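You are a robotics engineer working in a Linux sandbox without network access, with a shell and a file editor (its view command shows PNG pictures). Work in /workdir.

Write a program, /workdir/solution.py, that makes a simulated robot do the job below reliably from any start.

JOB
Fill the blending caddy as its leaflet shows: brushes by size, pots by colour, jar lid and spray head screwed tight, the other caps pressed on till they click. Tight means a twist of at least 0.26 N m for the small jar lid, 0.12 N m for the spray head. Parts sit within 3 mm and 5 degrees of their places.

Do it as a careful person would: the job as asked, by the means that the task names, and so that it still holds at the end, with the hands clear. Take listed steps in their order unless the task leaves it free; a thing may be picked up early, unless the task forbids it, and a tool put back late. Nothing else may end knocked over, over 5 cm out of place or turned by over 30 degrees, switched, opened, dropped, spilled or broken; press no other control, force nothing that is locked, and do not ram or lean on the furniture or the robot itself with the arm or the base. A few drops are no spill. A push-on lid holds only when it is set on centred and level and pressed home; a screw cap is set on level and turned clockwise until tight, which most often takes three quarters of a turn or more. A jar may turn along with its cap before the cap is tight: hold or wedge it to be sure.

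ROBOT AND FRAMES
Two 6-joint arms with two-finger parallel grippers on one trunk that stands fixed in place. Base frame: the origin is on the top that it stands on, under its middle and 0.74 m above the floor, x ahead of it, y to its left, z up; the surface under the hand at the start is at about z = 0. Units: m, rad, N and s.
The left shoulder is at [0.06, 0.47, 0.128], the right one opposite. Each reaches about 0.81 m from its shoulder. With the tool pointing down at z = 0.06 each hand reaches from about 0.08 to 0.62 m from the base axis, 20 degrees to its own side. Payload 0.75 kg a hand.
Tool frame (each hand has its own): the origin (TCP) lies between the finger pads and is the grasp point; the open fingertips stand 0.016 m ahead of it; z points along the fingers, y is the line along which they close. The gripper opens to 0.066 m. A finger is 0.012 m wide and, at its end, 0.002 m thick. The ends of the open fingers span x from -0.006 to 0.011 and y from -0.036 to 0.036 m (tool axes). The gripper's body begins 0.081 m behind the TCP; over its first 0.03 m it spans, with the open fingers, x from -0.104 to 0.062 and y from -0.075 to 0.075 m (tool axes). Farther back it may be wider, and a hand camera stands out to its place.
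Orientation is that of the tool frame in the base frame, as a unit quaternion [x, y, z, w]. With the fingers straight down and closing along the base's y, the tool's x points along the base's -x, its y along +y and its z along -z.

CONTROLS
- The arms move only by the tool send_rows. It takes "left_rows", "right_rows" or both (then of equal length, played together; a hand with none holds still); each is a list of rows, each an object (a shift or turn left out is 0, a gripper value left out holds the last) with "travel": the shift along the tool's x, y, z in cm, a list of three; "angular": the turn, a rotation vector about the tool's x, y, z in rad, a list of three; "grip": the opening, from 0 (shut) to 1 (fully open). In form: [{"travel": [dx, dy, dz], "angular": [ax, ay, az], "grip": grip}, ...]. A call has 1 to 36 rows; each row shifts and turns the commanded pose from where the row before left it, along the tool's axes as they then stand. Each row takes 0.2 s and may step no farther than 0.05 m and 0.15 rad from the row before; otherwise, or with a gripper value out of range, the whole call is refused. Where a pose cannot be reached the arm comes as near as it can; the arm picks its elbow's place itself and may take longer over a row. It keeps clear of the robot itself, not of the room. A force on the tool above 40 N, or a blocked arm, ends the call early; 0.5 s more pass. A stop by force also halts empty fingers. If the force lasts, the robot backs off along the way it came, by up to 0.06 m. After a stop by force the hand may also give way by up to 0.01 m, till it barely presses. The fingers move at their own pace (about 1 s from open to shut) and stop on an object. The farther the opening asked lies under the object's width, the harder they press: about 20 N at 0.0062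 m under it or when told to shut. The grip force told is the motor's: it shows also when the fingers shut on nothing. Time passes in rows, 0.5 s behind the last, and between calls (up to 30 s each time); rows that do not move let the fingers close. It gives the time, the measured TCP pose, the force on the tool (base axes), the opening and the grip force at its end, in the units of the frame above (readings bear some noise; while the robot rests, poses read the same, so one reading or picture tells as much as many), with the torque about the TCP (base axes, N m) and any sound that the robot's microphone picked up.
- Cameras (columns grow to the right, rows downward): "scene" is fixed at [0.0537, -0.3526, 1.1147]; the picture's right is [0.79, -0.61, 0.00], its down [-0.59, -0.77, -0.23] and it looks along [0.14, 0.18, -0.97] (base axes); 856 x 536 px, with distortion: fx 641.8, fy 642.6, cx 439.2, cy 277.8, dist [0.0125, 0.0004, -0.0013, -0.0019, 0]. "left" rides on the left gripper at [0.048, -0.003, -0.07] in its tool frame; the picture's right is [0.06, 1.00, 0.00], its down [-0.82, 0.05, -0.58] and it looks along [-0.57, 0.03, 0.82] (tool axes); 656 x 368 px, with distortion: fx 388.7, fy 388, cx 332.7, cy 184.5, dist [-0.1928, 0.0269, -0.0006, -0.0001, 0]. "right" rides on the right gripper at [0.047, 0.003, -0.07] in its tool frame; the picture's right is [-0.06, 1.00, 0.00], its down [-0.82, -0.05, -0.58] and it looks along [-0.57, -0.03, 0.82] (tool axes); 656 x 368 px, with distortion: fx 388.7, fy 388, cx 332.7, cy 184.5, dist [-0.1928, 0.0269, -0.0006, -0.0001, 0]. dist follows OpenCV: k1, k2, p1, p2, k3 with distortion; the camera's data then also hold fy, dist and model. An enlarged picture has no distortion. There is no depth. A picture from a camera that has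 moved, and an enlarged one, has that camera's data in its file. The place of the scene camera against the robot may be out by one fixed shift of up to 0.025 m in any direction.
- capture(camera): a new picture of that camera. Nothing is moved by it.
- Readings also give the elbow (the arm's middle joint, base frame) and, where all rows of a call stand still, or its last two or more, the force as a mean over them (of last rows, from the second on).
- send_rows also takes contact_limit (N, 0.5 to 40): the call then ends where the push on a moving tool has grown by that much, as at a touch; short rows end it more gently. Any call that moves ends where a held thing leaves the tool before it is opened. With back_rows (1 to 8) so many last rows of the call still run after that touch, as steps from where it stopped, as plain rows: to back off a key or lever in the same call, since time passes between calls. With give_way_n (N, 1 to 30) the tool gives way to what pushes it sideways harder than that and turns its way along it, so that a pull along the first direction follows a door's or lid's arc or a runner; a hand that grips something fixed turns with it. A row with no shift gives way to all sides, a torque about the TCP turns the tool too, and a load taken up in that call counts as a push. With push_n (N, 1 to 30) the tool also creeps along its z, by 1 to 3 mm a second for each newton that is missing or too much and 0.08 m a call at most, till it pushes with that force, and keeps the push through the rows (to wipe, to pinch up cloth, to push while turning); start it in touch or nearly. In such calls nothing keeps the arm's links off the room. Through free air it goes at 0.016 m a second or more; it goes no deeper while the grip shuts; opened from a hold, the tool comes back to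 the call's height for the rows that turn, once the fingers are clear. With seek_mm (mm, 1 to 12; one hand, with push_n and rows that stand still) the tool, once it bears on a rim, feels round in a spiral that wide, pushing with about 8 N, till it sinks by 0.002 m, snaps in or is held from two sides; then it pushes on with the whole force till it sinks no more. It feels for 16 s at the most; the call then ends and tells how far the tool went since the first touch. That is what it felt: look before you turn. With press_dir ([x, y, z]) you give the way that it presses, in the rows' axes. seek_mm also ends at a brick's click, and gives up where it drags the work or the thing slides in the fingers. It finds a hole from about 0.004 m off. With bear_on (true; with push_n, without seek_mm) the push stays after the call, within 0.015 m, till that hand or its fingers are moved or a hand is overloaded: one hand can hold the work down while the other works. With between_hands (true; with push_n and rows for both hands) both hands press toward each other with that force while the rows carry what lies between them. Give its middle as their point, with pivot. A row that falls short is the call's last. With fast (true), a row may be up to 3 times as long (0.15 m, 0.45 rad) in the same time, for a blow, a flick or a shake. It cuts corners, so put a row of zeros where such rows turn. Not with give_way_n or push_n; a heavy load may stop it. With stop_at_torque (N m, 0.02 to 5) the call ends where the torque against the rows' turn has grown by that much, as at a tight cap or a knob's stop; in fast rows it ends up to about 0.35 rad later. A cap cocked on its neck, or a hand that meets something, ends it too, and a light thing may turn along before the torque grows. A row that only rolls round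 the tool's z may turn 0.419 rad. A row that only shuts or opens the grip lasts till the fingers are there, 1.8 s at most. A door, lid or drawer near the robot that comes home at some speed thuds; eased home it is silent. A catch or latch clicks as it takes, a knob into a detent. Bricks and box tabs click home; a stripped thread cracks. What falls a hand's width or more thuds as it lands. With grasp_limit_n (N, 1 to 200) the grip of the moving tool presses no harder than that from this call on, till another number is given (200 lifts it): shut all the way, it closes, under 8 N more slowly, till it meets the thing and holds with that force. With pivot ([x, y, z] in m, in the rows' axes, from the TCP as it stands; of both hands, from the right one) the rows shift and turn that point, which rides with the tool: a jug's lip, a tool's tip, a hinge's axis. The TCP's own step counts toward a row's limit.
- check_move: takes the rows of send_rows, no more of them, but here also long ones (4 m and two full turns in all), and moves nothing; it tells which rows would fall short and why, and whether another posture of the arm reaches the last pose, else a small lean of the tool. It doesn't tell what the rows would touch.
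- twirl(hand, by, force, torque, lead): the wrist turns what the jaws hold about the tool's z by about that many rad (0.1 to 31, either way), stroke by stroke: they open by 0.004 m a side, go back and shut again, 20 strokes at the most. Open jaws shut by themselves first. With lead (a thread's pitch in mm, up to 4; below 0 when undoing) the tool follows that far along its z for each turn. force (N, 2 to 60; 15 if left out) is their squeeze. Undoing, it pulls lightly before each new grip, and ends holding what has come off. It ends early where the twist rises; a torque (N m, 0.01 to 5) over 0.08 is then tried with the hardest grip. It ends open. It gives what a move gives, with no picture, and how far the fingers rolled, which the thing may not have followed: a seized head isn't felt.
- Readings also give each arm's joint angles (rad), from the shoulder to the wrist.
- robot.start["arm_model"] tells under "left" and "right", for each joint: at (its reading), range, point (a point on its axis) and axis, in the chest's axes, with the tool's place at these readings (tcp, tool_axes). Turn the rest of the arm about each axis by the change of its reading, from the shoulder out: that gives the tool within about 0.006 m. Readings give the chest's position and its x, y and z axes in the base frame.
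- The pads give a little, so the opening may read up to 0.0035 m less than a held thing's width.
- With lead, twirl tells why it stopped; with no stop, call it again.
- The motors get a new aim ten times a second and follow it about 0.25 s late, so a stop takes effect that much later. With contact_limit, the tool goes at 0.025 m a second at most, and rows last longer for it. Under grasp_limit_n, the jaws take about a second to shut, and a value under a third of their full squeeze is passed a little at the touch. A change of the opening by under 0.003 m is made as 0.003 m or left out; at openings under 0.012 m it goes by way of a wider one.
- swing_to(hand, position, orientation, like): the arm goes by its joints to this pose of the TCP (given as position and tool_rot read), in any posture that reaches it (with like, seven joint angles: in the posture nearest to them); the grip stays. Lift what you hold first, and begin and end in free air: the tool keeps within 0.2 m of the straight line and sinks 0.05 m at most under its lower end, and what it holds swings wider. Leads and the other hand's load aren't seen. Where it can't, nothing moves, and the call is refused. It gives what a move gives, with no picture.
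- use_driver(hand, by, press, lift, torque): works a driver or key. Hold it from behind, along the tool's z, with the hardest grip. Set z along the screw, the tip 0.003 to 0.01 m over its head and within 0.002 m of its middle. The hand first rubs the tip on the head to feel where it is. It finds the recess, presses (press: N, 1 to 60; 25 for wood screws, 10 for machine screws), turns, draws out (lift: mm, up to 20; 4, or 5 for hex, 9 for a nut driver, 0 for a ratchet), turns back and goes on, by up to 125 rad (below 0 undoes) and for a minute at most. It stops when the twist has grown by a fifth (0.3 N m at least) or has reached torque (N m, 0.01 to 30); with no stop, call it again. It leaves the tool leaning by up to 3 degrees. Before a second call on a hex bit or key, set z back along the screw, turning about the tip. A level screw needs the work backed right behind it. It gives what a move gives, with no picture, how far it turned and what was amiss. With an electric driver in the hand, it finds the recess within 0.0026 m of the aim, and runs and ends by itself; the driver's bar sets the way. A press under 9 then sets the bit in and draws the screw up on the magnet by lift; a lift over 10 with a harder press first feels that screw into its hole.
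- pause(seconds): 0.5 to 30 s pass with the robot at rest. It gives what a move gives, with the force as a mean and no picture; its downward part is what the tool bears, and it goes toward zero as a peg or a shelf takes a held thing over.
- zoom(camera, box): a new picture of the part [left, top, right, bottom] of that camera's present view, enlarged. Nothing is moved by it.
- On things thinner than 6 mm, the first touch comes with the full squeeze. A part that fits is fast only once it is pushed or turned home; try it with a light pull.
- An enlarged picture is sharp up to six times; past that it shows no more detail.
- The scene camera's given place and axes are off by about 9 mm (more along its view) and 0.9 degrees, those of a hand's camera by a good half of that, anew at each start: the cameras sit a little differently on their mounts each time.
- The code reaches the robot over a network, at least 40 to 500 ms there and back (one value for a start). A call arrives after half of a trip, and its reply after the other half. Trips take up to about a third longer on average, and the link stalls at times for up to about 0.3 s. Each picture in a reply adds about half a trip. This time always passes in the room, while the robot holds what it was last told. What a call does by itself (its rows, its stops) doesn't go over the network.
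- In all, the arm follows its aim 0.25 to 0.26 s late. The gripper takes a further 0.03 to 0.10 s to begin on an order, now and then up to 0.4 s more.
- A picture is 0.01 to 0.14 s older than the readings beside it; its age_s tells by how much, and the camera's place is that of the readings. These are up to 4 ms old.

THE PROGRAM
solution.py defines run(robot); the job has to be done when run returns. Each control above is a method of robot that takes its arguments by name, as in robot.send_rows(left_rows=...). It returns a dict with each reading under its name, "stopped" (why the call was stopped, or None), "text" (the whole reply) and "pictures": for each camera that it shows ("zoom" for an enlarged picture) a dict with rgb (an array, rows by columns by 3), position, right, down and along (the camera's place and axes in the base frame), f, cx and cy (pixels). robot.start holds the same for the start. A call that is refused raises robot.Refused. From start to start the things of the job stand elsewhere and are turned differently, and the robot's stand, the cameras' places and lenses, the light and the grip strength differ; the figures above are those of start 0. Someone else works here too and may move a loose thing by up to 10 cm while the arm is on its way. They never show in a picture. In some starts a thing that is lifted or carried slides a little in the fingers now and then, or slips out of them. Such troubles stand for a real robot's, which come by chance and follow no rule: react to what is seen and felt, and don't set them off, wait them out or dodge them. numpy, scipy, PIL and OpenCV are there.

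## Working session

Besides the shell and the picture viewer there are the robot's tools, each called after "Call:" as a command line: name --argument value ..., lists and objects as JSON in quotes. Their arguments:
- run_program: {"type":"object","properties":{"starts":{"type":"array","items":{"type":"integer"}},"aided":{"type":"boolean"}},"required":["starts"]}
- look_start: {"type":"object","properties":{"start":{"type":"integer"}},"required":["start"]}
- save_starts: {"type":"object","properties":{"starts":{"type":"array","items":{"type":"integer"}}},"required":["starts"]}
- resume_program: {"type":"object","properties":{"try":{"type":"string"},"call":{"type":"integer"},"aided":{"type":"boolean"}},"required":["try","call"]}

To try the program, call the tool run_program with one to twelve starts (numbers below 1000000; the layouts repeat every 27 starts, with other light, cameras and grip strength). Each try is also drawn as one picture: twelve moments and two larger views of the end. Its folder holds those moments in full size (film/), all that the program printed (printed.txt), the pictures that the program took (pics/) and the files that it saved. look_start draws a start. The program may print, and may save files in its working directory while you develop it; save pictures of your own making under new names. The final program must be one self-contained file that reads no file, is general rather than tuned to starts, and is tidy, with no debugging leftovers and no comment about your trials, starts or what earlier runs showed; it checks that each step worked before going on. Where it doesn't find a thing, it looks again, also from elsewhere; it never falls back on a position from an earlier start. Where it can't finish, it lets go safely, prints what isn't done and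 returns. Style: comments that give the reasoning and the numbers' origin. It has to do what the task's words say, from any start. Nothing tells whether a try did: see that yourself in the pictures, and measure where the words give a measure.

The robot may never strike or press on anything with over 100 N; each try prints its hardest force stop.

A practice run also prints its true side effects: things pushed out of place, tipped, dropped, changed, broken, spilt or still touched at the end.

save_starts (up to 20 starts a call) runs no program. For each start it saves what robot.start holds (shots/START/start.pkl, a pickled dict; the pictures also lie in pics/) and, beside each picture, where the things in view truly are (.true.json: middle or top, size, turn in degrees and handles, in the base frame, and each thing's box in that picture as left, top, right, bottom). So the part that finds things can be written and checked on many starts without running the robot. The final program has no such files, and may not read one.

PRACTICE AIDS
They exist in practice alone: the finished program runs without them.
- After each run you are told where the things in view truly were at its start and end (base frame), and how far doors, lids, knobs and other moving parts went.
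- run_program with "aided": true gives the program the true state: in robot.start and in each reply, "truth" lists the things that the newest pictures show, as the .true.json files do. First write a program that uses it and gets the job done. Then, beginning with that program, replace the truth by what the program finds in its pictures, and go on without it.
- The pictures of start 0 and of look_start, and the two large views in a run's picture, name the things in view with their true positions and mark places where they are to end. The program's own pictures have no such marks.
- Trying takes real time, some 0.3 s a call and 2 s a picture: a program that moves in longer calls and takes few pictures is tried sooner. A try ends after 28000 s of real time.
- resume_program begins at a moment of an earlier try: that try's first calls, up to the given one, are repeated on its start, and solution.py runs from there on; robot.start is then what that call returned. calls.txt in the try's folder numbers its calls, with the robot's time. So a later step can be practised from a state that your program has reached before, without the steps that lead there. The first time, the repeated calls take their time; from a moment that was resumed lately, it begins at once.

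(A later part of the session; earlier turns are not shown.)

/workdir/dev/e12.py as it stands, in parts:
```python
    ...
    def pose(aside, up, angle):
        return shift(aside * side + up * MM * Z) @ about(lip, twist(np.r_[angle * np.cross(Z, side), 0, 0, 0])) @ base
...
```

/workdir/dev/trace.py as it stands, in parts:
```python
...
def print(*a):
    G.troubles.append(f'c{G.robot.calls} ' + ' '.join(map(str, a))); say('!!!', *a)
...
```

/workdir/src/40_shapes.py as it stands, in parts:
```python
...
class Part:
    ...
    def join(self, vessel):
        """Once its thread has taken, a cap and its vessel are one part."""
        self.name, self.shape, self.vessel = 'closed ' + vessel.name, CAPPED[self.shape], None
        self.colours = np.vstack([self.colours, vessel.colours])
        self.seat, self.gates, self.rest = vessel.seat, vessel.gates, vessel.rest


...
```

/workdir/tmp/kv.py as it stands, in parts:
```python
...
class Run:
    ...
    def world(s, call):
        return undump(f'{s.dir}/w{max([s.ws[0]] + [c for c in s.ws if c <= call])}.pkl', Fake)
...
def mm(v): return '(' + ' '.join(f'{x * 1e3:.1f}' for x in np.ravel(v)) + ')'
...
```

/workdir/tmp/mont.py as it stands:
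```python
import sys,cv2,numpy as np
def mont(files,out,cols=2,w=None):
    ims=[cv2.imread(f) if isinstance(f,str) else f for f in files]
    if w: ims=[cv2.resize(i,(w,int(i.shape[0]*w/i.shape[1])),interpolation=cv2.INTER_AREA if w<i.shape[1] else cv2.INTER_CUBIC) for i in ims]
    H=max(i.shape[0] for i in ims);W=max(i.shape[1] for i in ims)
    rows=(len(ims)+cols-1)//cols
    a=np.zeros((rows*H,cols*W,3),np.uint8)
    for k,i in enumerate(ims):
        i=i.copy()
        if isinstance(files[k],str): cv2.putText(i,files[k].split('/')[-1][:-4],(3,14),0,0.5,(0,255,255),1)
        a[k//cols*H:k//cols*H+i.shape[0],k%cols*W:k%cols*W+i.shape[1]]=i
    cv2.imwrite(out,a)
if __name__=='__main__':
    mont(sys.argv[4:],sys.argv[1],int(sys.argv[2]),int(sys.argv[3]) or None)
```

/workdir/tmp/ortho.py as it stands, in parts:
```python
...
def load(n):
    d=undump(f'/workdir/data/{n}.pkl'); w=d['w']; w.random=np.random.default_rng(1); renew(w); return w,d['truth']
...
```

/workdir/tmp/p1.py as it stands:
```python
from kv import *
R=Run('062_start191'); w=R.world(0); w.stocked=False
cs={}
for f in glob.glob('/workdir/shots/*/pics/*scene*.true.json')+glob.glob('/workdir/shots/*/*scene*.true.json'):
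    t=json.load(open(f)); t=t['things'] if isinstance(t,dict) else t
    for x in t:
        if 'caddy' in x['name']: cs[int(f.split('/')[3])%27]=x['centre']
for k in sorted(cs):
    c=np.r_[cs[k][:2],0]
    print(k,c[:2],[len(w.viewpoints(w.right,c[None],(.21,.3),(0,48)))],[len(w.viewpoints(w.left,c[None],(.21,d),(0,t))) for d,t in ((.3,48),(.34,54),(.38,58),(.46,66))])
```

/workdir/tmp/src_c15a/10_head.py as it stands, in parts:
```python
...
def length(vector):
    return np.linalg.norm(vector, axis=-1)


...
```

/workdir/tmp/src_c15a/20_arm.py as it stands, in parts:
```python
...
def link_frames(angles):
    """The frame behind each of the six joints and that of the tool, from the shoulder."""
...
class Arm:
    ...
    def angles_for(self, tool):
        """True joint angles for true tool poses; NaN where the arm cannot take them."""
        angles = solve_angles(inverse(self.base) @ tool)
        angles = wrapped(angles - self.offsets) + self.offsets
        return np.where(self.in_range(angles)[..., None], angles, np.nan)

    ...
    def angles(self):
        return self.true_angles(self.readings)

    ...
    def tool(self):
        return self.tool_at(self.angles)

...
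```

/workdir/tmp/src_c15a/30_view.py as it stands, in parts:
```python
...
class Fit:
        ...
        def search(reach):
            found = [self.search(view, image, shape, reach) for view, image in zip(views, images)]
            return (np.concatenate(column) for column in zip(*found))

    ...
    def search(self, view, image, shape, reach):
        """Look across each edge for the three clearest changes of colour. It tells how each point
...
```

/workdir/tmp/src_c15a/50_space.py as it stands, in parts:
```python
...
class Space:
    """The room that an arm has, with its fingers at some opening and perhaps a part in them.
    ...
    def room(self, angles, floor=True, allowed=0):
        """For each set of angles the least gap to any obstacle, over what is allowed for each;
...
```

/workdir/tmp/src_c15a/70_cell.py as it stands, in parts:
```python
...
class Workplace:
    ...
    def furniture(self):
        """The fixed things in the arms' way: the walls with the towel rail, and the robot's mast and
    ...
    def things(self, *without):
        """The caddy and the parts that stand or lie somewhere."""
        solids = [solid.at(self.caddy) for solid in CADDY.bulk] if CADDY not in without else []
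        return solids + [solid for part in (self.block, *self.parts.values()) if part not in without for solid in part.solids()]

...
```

```bash
cd /workdir/tmp; sed -i 's/w.stocked=False/w.stocked=False; w.random=np.random.default_rng(0)/' p1.py; OMP_NUM_THREADS=1 python3 p1.py; sed -n 40,80p dry.py | cut -c1-220
```

```text
0 [ 0.295 -0.17 ] [667] [49, 118, 163, 217]
1 [ 0.295 -0.17 ] [663] [66, 117, 178, 212]
2 [ 0.295 -0.12 ] [715] [183, 273, 302, 326]
3 [ 0.256 -0.122] [718] [204, 283, 308, 336]
4 [ 0.301 -0.172] [720] [64, 117, 160, 215]
5 [ 0.256 -0.121] [700] [206, 259, 311, 343]
6 [ 0.295 -0.22 ] [601] [24, 51, 98, 150]
7 [ 0.229 -0.172] [598] [120, 165, 194, 219]
8 [ 0.295 -0.27 ] [528] [1, 21, 52, 81]
9 [ 0.233 -0.181] [609] [71, 140, 182, 224]
10 [ 0.286 -0.222] [564] [27, 59, 86, 143]
11 [ 0.284 -0.171] [696] [103, 130, 184, 223]
12 [ 0.201 -0.116] [645] [288, 337, 370, 357]
13 [ 0.29  -0.219] [649] [30, 64, 107, 139]
14 [ 0.306 -0.169] [664] [57, 119, 170, 206]
15 [ 0.297 -0.176] [646] [69, 129, 183, 222]
16 [ 0.271 -0.12 ] [742] [203, 265, 337, 363]
17 [ 0.304 -0.175] [666] [63, 118, 157, 199]
18 [ 0.297 -0.214] [619] [17, 57, 98, 172]
19 [ 0.295 -0.22 ] [606] [15, 43, 102, 146]
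20 [ 0.295 -0.22 ] [626] [23, 51, 94, 152]
21 [ 0.283 -0.17 ] [667] [69, 118, 191, 225]
22 [ 0.295 -0.17 ] [677] [69, 132, 208, 188]
23 [ 0.295 -0.27 ] [545] [0, 19, 47, 88]
24 [ 0.272 -0.17 ] [652] [75, 142, 202, 226]
25 [ 0.295 -0.12 ] [717] [177, 261, 326, 332]
26 [ 0.212 -0.233] [466] [22, 61, 97, 130]
    def press(self,arm,tool): arm.held.snaps=False
    def twist_tight(self,arm,helper):
        helper.hold=Hold(helper,None,arm.held.shape.foot,FULL_OPENING); self.centre_on_foot(helper,arm.tool@arm.grasp); self.back_off(helper); return 1
    def join_vessel(self,arm):
        cap,vessel=arm.held,self.parts[arm.held.vessel]; lower=shift(-CAPPED[cap.shape].height*Z)
        cap.join(self.parts.pop(vessel.name)); arm.hold,arm.origin=arm.hold.at(inverse(lower)@arm.hold.pose),vessel.pose; arm.first_grasp=arm.grasp=arm.grasp@lower
    def take(self,part,hold):
        arm=super().take(part,hold); r=Space(arm,self.obstacles(arm,part),hold.opening).room(arm.angles,floor=False)
        self.note_=f'{part.name}:{arm.name[0]}{lean(hold):.0f}'+('g' if hold.gap<.005 else '')+(f'w{hold.width*1e3:.0f}' if hold.width!=part.shape.holds[0][1] else '')+(f'({r*1e3:.0f})' if r<.005 else ''); self.flag=r<.0
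        return arm
    def release(self,arm,pose):
        part=arm.held; r=Space(arm,self.obstacles(arm,part),arm.hold.opening).room(arm.angles,floor=False); e=arm.ease(arm.angles); seat=self.over_seat(part,pose) and np.cos(heading((inverse(self.seat_of(part))@pose)[:3,
        if self.flag or not seat or r<.005 or e<.5 or VERB: OUT.append(self.note_+('' if seat else '>S')+(f'[{r*1e3:.0f}]' if r<.005 else '')+(f'e{e:.1f}' if e<.5 else ''))
        super().release(arm,pose)
VERB='-v' in sys.argv
def state(n):
    w=undump(f'/workdir/data/s{n}.pkl',Fake); w.__class__=Dry; w.robot=Fake; w.jostled=False; Part.bar=.2; Part.askew=False; w.random=np.random.default_rng(1); STATE.clear(); STATE['t']=0
    return w
if __name__=='__main__':
  for n in map(int,[a for a in sys.argv[1:] if a!='-v']):
    w=state(n); OUT=[]; t=time.time(); lib.print=lambda s:OUT.append('!'+s) if '!'+s not in OUT else None
    B=[p for p in w.parts.values() if 'brush' in p.name]
    try: w.prepare(); w.fill([w.parts['bridge'],*B]); OUT.append('|'); w.straighten(B); OUT.append('|'); w.fill(); OUT.append('|'); w.straighten(B)
    except Trouble as e: OUT.append('FAIL')
    except Exception: traceback.print_exc()
    print(n,f'cpu {time.time()-t:.0f} mv {STATE["t"]:.0f}',' '.join(OUT),flush=True)
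else: OUT=[]
```

```bash
cd /workdir; for r in runs/06[0-2]* runs/05[6-9]*; do [ -f $r/log.txt ] && awk '/  take /{p=$4" "$5" "$7" "$8} /descend/{d=$7} /run down/{getline n; split(n,a,/[()]/); print p, "start", d, "sunk", $6, "to z", $10, "| ih", a[2], "|", a[4]}' $r/log.txt; done | sort | awk '{print}' | cut -c1-110 | head -70
```

```text
jar lid lean -10 start 0.6 sunk 0.7 to z 0.0) | ih -1.1 -0.4 -0.2 | -0.1 0.1 0.0
jar lid lean -20 start 2.4 sunk 2.5 to z -0.1) | ih -0.0 -0.1 -0.0 | -0.2 -0.0 -0.4
jar lid lean -30 start 1.3 sunk 0.9 to z 0.6) | ih 0.1 0.2 0.0 | 0.1 -0.0 0.2
jar lid lean -30 start 1.5 sunk 1.1 to z 0.6) | ih -0.2 0.2 -0.1 | 1.6 0.1 -1.2
jar lid lean -30 start 1.7 sunk 1.9 to z -0.2) | ih -0.1 0.1 -0.1 | 0.0 0.1 0.1
jar lid lean -30 start 3.0 sunk 2.9 to z 0.5) | ih 0.0 -0.0 0.0 | -0.4 0.0 -0.6
jar lid lean -30 start 5.1 sunk -4.5 to z 11.4) | ih -0.0 0.9 -0.0 | -2.9 -0.1 3.1
jar lid lean 30 start 1.3 sunk 3.7 to z -0.7) | ih 0.0 0.4 -0.0 | 0.7 0.1 -0.1
jar lid lean 30 start 2.2 sunk 1.8 to z 0.8) | ih 0.3 1.0 -0.2 | 1.3 0.0 0.0
jar lid lean 30 start 2.3 sunk 2.4 to z 0.0) | ih -0.2 0.2 0.2 | 0.4 0.2 -1.3
jar lid lean 30 start 2.6 sunk 0.9 to z 1.6) | ih 0.1 0.5 -0.1 | 1.5 0.1 0.3
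spray head lean -30 start 3.6 sunk 4.8 to z -0.8) | ih 0.2 1.2 0.1 | 0.4 -0.1 0.2
spray head lean -50 start 0.7 sunk 1.1 to z 0.0) | ih 0.5 -0.5 0.6 | -0.4 -0.0 0.3
spray head lean -50 start 4.1 sunk 2.1 to z 2.1) | ih -0.1 -0.7 -0.2 | 1.2 0.1 1.1
spray head lean -50 start 4.7 sunk 3.3 to z 1.5) | ih -0.1 -0.6 -0.1 | 0.2 -0.2 0.3
spray head lean -50 start 6.5 sunk 7.0 to z -0.4) | ih -0.1 -0.8 -0.2 | 2.3 0.0 0.7
spray head lean -60 start 4.4 sunk -0.2 to z 4.9) | ih 0.2 -0.5 0.3 | 0.3 0.0 1.2
spray head lean -70 start 3.7 sunk 2.7 to z 1.2) | ih 0.1 -1.2 0.1 | 2.5 0.0 3.3
spray head lean 60 start 3.7 sunk 4.5 to z -0.6) | ih 0.1 1.0 -0.2 | -1.5 -0.0 -0.2
spray head lean 70 start 4.5 sunk 3.9 to z 1.1) | ih 0.1 -0.2 -0.3 | -1.5 0.2 -1.5
spray head lean 70 start 5.3 sunk 1.6 to z 4.2) | ih 0.1 0.6 -0.4 | 0.6 -0.0 1.5
spray head lean 80 start 4.8 sunk 5.8 to z -0.3) | ih -0.1 0.6 0.5 | -2.0 -0.1 -0.0
```

```bash
cd /workdir; cat > tmp/t1.py <<'E'
import re,glob,collections
D=collections.defaultdict(list)
for f in sorted(glob.glob('/workdir/runs/05[4-9]*/log.txt')+glob.glob('/workdir/runs/06*/log.txt')):
    cur=None; lean=None; seq=[]; n=0; S=False
    def flush():
        global cur
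        if cur: D[cur].append((lean,tuple(seq)))
        cur=None
    for l in open(f):
        if '== straighten' in l: S=True
        m=re.search(r'  take .* lean (\S+)',l)
        if m: flush(); lean=m[1]
        m=re.search(r'  insert (.*) ease',l)
        if m: flush(); cur=m[1].split()[-1] if 'jar' not in m[1] and 'closed' not in m[1] else m[1]; cur+='S' if cur=='brush' and S else ''; seq=[]
        if cur and 'caddy' in l and 'seat moved' in l: seq.append(0)
        if cur and re.search(r'   (tap|hook|seek)',l) and seq: seq[-1]+=1
        if '!!!' in l and cur: seq.append('!'); flush()
        if re.search(r'seated|run down',l): flush()
    flush()
for k,v in D.items():
    print(k,len(v),'direct',sum(s==(0,) for _,s in v),'|',' '.join(f'{l}:'+'+'.join(map(str,s)) for l,s in v if s!=(0,)))
E
python3 tmp/t1.py; grep -n "^CUP\b" -A3 src/40_shapes.py; grep -n "^UPRIGHT\|^ANY_WAY" src/40_shapes.py; awk '{c=substr($1,2)+0; if(c>=1132&&c<=1145) print}' runs/062_start193/raw.txt | cut -c1-190
```

```text
jar 12 direct 9 | 40:4 40:1 30:9
bottle 11 direct 8 | 30:1 20:2 30:1
jar lid 11 direct 6 | -30:1 -30:1 30:1+0 30:1 -30:1+0
closed jar 13 direct 8 | 30:2 -30:12+12+12+! 30:2 -10:12+12+12+! 30:2
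head 11 direct 2 | 70:1 -60:3 -50:2 -50:1 60:2 80:3 -50:7+7 -70:1 -50:1
closed bottle 12 direct 6 | -30:2 70:2 60:2 -50:! -70:1 -50:3
overcap 11 direct 9 | -60:1+1 -60:1
pot 44 direct 43 | 30:6
lid 44 direct 27 | -30:1 -30:0+0 -30:1 -30:1 -20:1 -20:1 0:1 -30:1 -30:1 -20:1+0 -30:1 -30:1 -20:1 -30:1 -20:1 -30:1 -20:1
bridge 17 direct 17 | 
brush 85 direct 83 | -75:1 -55:1
brushS 161 direct 159 | -75:12+0 -55:12+12
cup 13 direct 10 | -40:12+12+0+! -40:12+12+12+! -20:1
341:CUP = Vessel([(23.5, 0), (28, 66)], [(23.5, 0), (22.2, 3), (28, 66), (26.5, 66)], [(holds([52], UPRIGHT), 54.5)],
342-             mouth=26.2, tinted=(20, 60))
343-JAR = Jar([(24, 0), (24, 43), (21, 49.5), (21, 62)], [(24, 0), (22.4, 2), *((24, z) for z in Jar.LABEL), (21, 62), (19.6, 62)],
344-          [(holds([35], UPRIGHT), 48)], mouth=19.3, tinted=(5, 42))
332:UPRIGHT = [0, -10, 10, -20, 20, -30, 30, -40, 40]
333:ANY_WAY = UPRIGHT + [-50, 50, -60, 60, -70, 70, -80, 80]
c1132 t1274.1 r send_poses at (43.7 166.7 64.3) miss (3.1 1.8 16.9) F [-0.5, -16.5, 27.3] M [-4.1, -1.71, -0.75] w 51.0 22.0 
c1133 t1274.8 r send_poses at (36.4 163.9 58.5) miss (-4.2 -1.0 -5.8) F [2.0, 4.0, 1.2] M [-0.49, -0.4, 0.39] w 51.0 21.3 
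c1134 t1275.6 r take_hold at (32.7 162.6 55.9) miss (-7.9 -2.3 -8.4) F [-0.9, -3.8, 6.4] M [-0.5, -0.38, 0.29] w 51.0 22.0 
c1135 t1277.2 r send_poses at (39.9 160.3 77.5) miss (-4.8 -2.4 -13.4) F [-1.1, 1.4, -5.8] M [0.02, -0.11, -0.13] w 51.0 21.9 
c1136 t1279.8 r send_poses at (41.6 162.1 91.8) miss (-0.4 0.2 -0.8) F [-0.4, -14.3, 0.2] M [0.15, 0.01, -0.03] w 51.0 21.8 
c1138 t1284.5 r send_poses at (42.6 166.1 62.6) miss (2.0 1.1 5.3) F [0.7, -0.2, 12.2] M [-2.22, -0.82, -0.55] w 51.0 21.7 
c1139 t1285.3 r send_poses at (43.5 166.3 63.1) miss (2.9 1.3 7.8) F [1.9, -6.5, 14.8] M [-2.85, -0.87, -0.78] w 51.0 21.4 
c1140 t1286.1 r send_poses at (42.8 166.3 64.0) miss (2.2 1.3 10.7) F [1.3, -12.7, 21.4] M [-3.91, -1.41, -1.02] w 51.0 22.3 
c1141 t1286.8 r send_poses at (43.1 166.7 64.7) miss (2.6 1.7 13.4) F [0.6, -12.3, 26.5] M [-4.89, -1.61, -1.08] w 51.0 22.0 
c1142 t1287.6 r send_poses at (43.4 167.0 64.8) miss (2.8 2.0 15.5) F [-0.2, -23.8, 31.8] M [-5.4, -1.71, -1.36] w 51.0 22.1 
c1143 t1288.9 r send_poses at (42.1 166.6 64.4) miss (1.6 1.5 17.1) F [-0.5, -1.1, -0.1] M [-0.06, -0.13, -0.08] w 51.0 21.8 stops so far: 1, the hardest at 40 N | stopped in row 1 (right ha
c1144 t1289.7 r take_hold at (40.8 166.0 63.8) miss (0.2 1.0 16.5) F [0.9, -9.5, 11.3] M [-2.05, -0.59, -0.48] w 51.0 22.1 stops so far: 1, the hardest at 40 N
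c1145 t1291.1 r send_poses at (37.4 165.1 86.1) miss (-3.4 -0.9 -12.7) F [0.9, 0.3, -6.7] M [0.06, 0.06, 0.1] w 51.0 21.4 stops so far: 1, the hardest at 40 N
```

```bash
cd /workdir; awk '{c=substr($1,2)+0; if(c>=1100&&c<=1160) print}' runs/062_start193/log.txt | cut -c1-150 | grep -v 'tap\|descend touch [0-9]* -> [0-9.]* .*BLOCKED' | tail -22; cat > tmp/c1.py <<'E'
from kv import *
R=Run('062_start193'); ks=[k for k in R.kept if 1120<k['call']<1150]; print([k['call'] for k in ks])
k=[k for k in ks if k['call']<1139][-1]; w=R.world(k['call']); arm=w.right; arm.readings=k['readings']; print(arm.angles.round(2)); print(arm.tool.round(3))
t=arm.tool; t[:3,3]=[.0426,.166,.0626]; a=arm.angles_for(t); F=arm.base@link_frames(a); print(F[:,:3,3].round(3))
for i,s in enumerate(w.furniture()+w.things()):
    r=Space(arm,[s],.05).room(a,floor=False)
    if r<.04: print(i,s.pose[:3,3].round(3),round(float(r),4))
print('floor',Space(arm,w.furniture()[:1],.05).room(a,floor=False))
E
cd tmp; python3 c1.py; cat ../src/50_space.py | sed -n 1,110p
```

```text
c1119 t1252 !!! Trouble: the cup does not go in.
c1124 t1264   in hand 69/214 slip (0.1 -8.2 0.5) (-0.3 -0.6 -3.9) w 51.0
c1126 t1265   in hand 65/215 slip (0.1 0.2 0.1) (0.1 0.1 -0.3) w 51.0
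c1133 t1275 !!! Trouble: something is in the way under the cup.
c1137 t1280   in hand 65/215 slip (0.1 -0.0 0.1) (0.0 -0.0 -0.2) w 51.0
c1143 t1289 !!! Trouble: the right arm was stopped: stopped in row 1 (right hand): the force on the tool passed its limit at 40 N (the readings are fr
c1147 t1294   in hand 63/216 slip (0.1 0.4 0.3) (-0.0 0.0 0.1) w 51.0
c1154 t1303 !!! Trouble: something is in the way under the cup.
c1158 t1308   in hand 14/192 slip (-1.1 29.1 -1.7) (2.5 -0.2 7.6) w 51.0
c1160 t1309   in hand 15/193 slip (-0.4 -0.2 -0.3) (-0.2 0.0 -0.7) w 51.0
[1124, 1126, 1137, 1147]
[1.48 0.67 1.18 0.56 0.77 2.22]
[[-0.384  0.865 -0.324  0.042]
 [ 0.661  0.502  0.558  0.162]
 [ 0.645  0.    -0.764  0.092]
 [ 0.     0.     0.     1.   ]]
[[ 0.06  -0.469  0.127]
 [ 0.06  -0.469  0.127]
 [ 0.082 -0.228  0.314]
 [ 0.082 -0.228  0.314]
 [ 0.107  0.054  0.215]
 [ 0.107  0.054  0.215]
 [ 0.043  0.166  0.063]]
0 [ 0.25  -1.089  0.   ] 0.03
1 [1.113 0.    0.   ] 0.03
2 [-0.248 -0.608  0.366] 0.03
3 [0.   0.   0.04] 0.0193
4 [-0.075  0.     0.29 ] 0.0237
5 [-0.11  0.    0.67] 0.03
6 [-0.04   0.47   0.042] 0.03
7 [0.06  0.47  0.041] 0.03
8 [0.06  0.47  0.128] 0.03
9 [-0.04  -0.47   0.042] 0.03
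10 [ 0.06  -0.47   0.041] 0.03
11 [ 0.06  -0.47   0.128] 0.028
12 [ 0.661 -0.422  0.086] 0.03
13 [0.671 0.59  0.087] 0.03
14 [ 0.295 -0.171  0.013] 0.03
15 [ 0.368 -0.042  0.05 ] 0.03
16 [ 0.368 -0.042  0.082] 0.03
17 [ 0.373 -0.298  0.05 ] 0.03
18 [ 0.373 -0.298  0.082] 0.03
19 [ 0.437 -0.06   0.028] 0.03
20 [ 0.37  -0.169  0.08 ] 0.03
21 [ 0.372 -0.259  0.014] 0.03
22 [ 0.372 -0.259  0.042] 0.03
23 [ 0.372 -0.259  0.096] 0.03
24 [ 0.372 -0.259  0.143] 0.03
25 [ 0.372 -0.259  0.175] 0.03
26 [ 0.372 -0.259  0.193] 0.03
27 [ 0.372 -0.259  0.219] 0.03
28 [ 0.37  -0.204  0.014] 0.03
29 [ 0.37  -0.204  0.042] 0.03
30 [ 0.37  -0.204  0.096] 0.03
31 [ 0.37  -0.204  0.143] 0.03
32 [ 0.37  -0.204  0.175] 0.03
33 [ 0.37  -0.204  0.193] 0.03
34 [ 0.37  -0.204  0.216] 0.03
35 [ 0.369 -0.155  0.014] 0.03
36 [ 0.369 -0.155  0.042] 0.03
37 [ 0.369 -0.155  0.096] 0.03
38 [ 0.369 -0.155  0.143] 0.03
39 [ 0.369 -0.155  0.175] 0.03
40 [ 0.369 -0.155  0.193] 0.03
41 [ 0.369 -0.155  0.213] 0.03
42 [ 0.368 -0.113  0.014] 0.03
43 [ 0.368 -0.113  0.042] 0.03
44 [ 0.368 -0.113  0.096] 0.03
45 [ 0.368 -0.114  0.143] 0.03
46 [ 0.368 -0.114  0.175] 0.03
47 [ 0.368 -0.114  0.193] 0.03
48 [ 0.368 -0.114  0.212] 0.03
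49 [ 0.367 -0.075  0.014] 0.03
50 [ 0.367 -0.075  0.042] 0.03
51 [ 0.367 -0.075  0.096] 0.03
52 [ 0.367 -0.075  0.143] 0.03
53 [ 0.367 -0.075  0.175] 0.03
54 [ 0.367 -0.075  0.193] 0.03
55 [ 0.367 -0.075  0.211] 0.03
56 [0.039 0.17  0.033] -0.0042
57 [0.331 0.169 0.021] 0.03
58 [0.331 0.169 0.046] 0.03
59 [0.331 0.169 0.055] 0.03
60 [ 0.146 -0.031  0.025] 0.03
61 [ 0.146 -0.031  0.054] 0.03
62 [ 0.146 -0.031  0.067] 0.03
63 [0.481 0.162 0.008] 0.03
64 [ 0.057 -0.2    0.023] 0.03
65 [ 0.09  -0.2    0.016] 0.03
66 [ 0.105 -0.2    0.012] 0.03
67 [ 0.118 -0.2    0.009] 0.03
68 [ 0.13  -0.13   0.011] 0.03
69 [0.286 0.094 0.022] 0.03
70 [0.204 0.06  0.022] 0.03
71 [0.089 0.094 0.021] 0.03
72 [0.266 0.037 0.023] 0.03
73 [0.38  0.095 0.006] 0.03
74 [0.128 0.192 0.005] 0.03
75 [0.398 0.025 0.006] 0.03
76 [0.24  0.176 0.006] 0.03
floor 0.03
# ------------------------------------------------------------------------------------------------
# Keeping clear of things
# ------------------------------------------------------------------------------------------------

def box_balls(low, high, pad):
    """Balls (x, y, z, radius) that stand for a box: large ones inside, small ones along its edges."""
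    low, high = np.array(low), np.array(high)
    radius = (high - low).min() / 2
    inner = grid(*(np.linspace(a + radius, b - radius, int((b - a) / radius / 1.7 + 0.1)) for a, b in zip(low, high)))
    outer = grid(*(np.linspace(a, b, int((b - a) / 0.02) + 2) for a, b in zip(low, high)))
    outer = outer[np.sum((outer == low) | (outer == high), 1) >= 2]
    return np.vstack([np.c_[inner, np.full(len(inner), radius + pad)], np.c_[outer, np.full(len(outer), pad)]])


# The gripper in its tool frame, measured in pictures: slide rail, camera, motor, second camera.
GRIPPER_BODY = np.vstack([
    box_balls([-0.025, -0.075, -0.1], [0.042, 0.075, -0.073], 3 * MM),
    box_balls([0.03, -0.011, -0.092], [0.063, 0.011, -0.068], 3 * MM),
    box_balls([-0.03, -0.03, -0.135], [0.03, 0.03, -0.1], 3 * MM),
    box_balls([-0.11, -0.024, -0.14], [-0.025, 0.024, -0.093], 4 * MM)])
WRIST_BALLS = np.array([[0, 0, z, 0.042] for z in (-0.15, -0.175, -0.2)])
FOREARM_BALLS = np.array([[0, 0, z, 0.042] for z in np.linspace(0, 0.27, 10)])
UPPER_ARM_BALLS = np.array([[0, 0, z, 0.05] for z in np.linspace(0.18, 0.3, 4)] + [[0.06, 0, 0.3, 0.055]])
FAR = 0.03    # more room than this is no better


def finger_balls(opening):
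    balls = []
    for z in (0.016, 0.009, 0.001, -0.008, -0.018, -0.029, -0.041, -0.053, -0.065):
        low, high, inner, outer = finger_section(z, opening)
        pad = 0.3 * MM + 0.03 * (0.016 - z)
        balls += [[x, side * y, z, pad] for side in (-1, 1) for y in (inner, outer)
                  for x in np.linspace(low, high, 2 if z > -0.005 else 4)]
    return np.array(balls)


def arm_solids(arm):
    """An arm as an obstacle for the other one."""
    frames = arm.base @ link_frames(arm.angles)
    shoulder, elbow, wrist, tool = frames[1, :3, 3], frames[2, :3, 3], frames[4, :3, 3], frames[6]
    reach = arm.opening / 2
    return [rod(shoulder, elbow, 0.07), rod(elbow, wrist, 0.045), rod(wrist, spot(tool, -0.1 * Z), 0.045),
            box(tool, [-0.025, -0.075, -0.1], [0.063, 0.075, -0.068]),
            box(tool, [-0.11, -0.024, -0.14], [0, 0.024, -0.093])] + [
        box(tool, [low, -reach - width, z - 0.021], [high, reach + width, z])
        for z in (0.016, -0.005, -0.026, -0.047)
        for low, high, _, width in [finger_section(z - 0.021, 0)]] + arm.cargo()


class Space:
    """The room that an arm has, with its fingers at some opening and perhaps a part in them.

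    cargo are balls in the tool frame. upright is the direction in the tool frame that has to keep
    pointing up, for things that could spill.
    """

    def __init__(self, arm, solids, opening, cargo=np.zeros((0, 4)), upright=None):
        self.arm, self.solids, self.upright = arm, solids, upright
        self.hand = np.vstack([GRIPPER_BODY, cargo, finger_balls(opening), WRIST_BALLS])
        self.bulky = len(GRIPPER_BODY) + len(cargo)
        self.radii = np.r_[self.hand[:, 3], FOREARM_BALLS[:, 3], UPPER_ARM_BALLS[:, 3]]

    def room(self, angles, floor=True, allowed=0):
        """For each set of angles the least gap to any obstacle, over what is allowed for each;
        negative if it collides or is NaN.

        Without floor, the table only counts where it is hit: low grasps have to come close to it.
        """
        flat = np.reshape(angles, (-1, 6))
        room = np.full(len(flat), -1.0)
        usable = np.flatnonzero(self.arm.in_range(flat))
        for some in np.split(usable, range(500, len(usable), 500)):
            room[some] = (self.gaps(flat[some], floor) - (allowed[some] if np.ndim(allowed) else allowed)).min(1)
        return room.reshape(np.shape(angles)[:-1])

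    def gaps(self, angles, floor=True):
        """For each set of angles, the gaps to each solid, to the table and to the arm itself."""
        frames = self.arm.base @ link_frames(angles)
        balls = np.concatenate([moved(frames[:, 6], self.hand[:, :3]), moved(frames[:, 3], FOREARM_BALLS[:, :3]),
                                moved(frames[:, 1], UPPER_ARM_BALLS[:, :3])], 1)
        gaps = np.full((len(angles), len(self.solids) + 2), FAR)
        table = (balls[..., 2] - self.radii).min(1)
        gaps[:, -2] = np.where(floor | (table < 0), table, FAR)
        # The hand and its cargo against the arm's own forearm, a rod 0.03 m in radius.
        own = moved(inverse(frames[:, 3]) @ frames[:, 6], self.hand[:self.bulky, :3])
        own[..., 2] -= np.clip(own[..., 2], 0, FOREARM - 0.03)
        own = (length(own) - 0.03 - self.radii[:self.bulky]).min(1)
        gaps[:, -1] = np.where(own < 0, own, FAR)
        low, high = (balls - self.radii[:, None]).min(1) - FAR, (balls + self.radii[:, None]).max(1) + FAR
        for index, solid in enumerate(self.solids):
            near = np.flatnonzero(np.all((high > solid.low) & (low < solid.high), 1))
            if len(near):
                reach = self.radii[:, None] + FAR
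                which, ball = np.nonzero(np.all((balls[near] + reach > solid.low) & (balls[near] - reach < solid.high), 2))
                apart = np.full((len(near), len(self.radii)), FAR)
                apart[which, ball] = solid.distance(balls[near[which], ball]) - self.radii[ball]
                gaps[near, index] = apart.min(1)
        return gaps

    def levelled(self, path, ends):
        """The nearest postures in which the cargo is as upright as at the ends of its way."""
        if self.upright is None:
            return path
        tools = self.arm.tool_at(path)
        allowed = angle_between(self.arm.tool_at(ends)[:, :3, :3] @ self.upright, Z).max()
        righting = untwist(swing(tools[..., :3, :3] @ self.upright, Z))
        excess = np.maximum(1 - allowed / (length(righting) + 1e-9), 0)
        return self.arm.angles_for(about(tools[..., :3, 3], twist(righting * excess[..., None])) @ tools)

    def route(self, start, goal, margin=0.012):
```

```bash
cd /workdir; ls runs/062_start193/film | head -20; python3 - <<'E'
import pickle
k=pickle.load(open('/workdir/runs/062_start193/kept.pkl','rb')) if False else None
E
cd tmp; python3 - <<'E'
from kv import *
R=Run('062_start193'); seen={}
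for k in R.kept:
    if k['call']<1165:
        for x in k['truth']: seen[x['name']]=(k['call'],x['centre'],x['size'])
for n,v in seen.items():
    if length(np.array(v[1][:2])-[.1,0])<.16: print(n,v)
print(mm(R.world(1100).caddy[:3,3]),seen['blending caddy'])
print([ (k['call'],os.path.basename(k['path'])) for k in R.kept if 1120<k['call']<1200])
E
```

```text
00_0s.png
01_56s.png
02_132s.png
03_246s.png
04_387s.png
05_599s.png
06_917s.png
07_1132s.png
08_1400s.png
09_1721s.png
10_2227s.png
11_2539s.png
teal paint pot (1160, [0.095, 0.094, 0.022], [0.038, 0.038, 0.044])
blue paint pot (1160, [0.21, 0.059, 0.022], [0.038, 0.038, 0.044])
small mist bottle (1160, [0.153, -0.035, 0.037], [0.036, 0.036, 0.074])
(295.3 -171.1 0.0) (1160, [0.301, -0.172, 0.045], [0.29, 0.194, 0.089])
[(1124, '1180_right.png'), (1126, '1182_right.png'), (1137, '1193_right.png'), (1147, '1203_right.png'), (1158, '1214_right.png'), (1160, '1216_right.png'), (1175, '1231_right.png'), (1177, '1233_right.png'), (1179, '1236_right.png'), (1181, '1238_right.png'), (1183, '1240_right.png'), (1186, '1243_left.png'), (1188, '1245_left.png'), (1190, '1247_left.png'), (1192, '1249_left.png'), (1194, '1251_left.png'), (1196, '1253_left.png'), (1198, '1255_left.png')]
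```

```bash
cd /workdir; R=runs/062_start193; python3 tmp/mont.py tmp/m.png 2 780 $R/film/07_1132s.png $R/film/08_1400s.png $R/pics/1193_right.png $R/pics/1233_right.png
```

```text
(no output)
```

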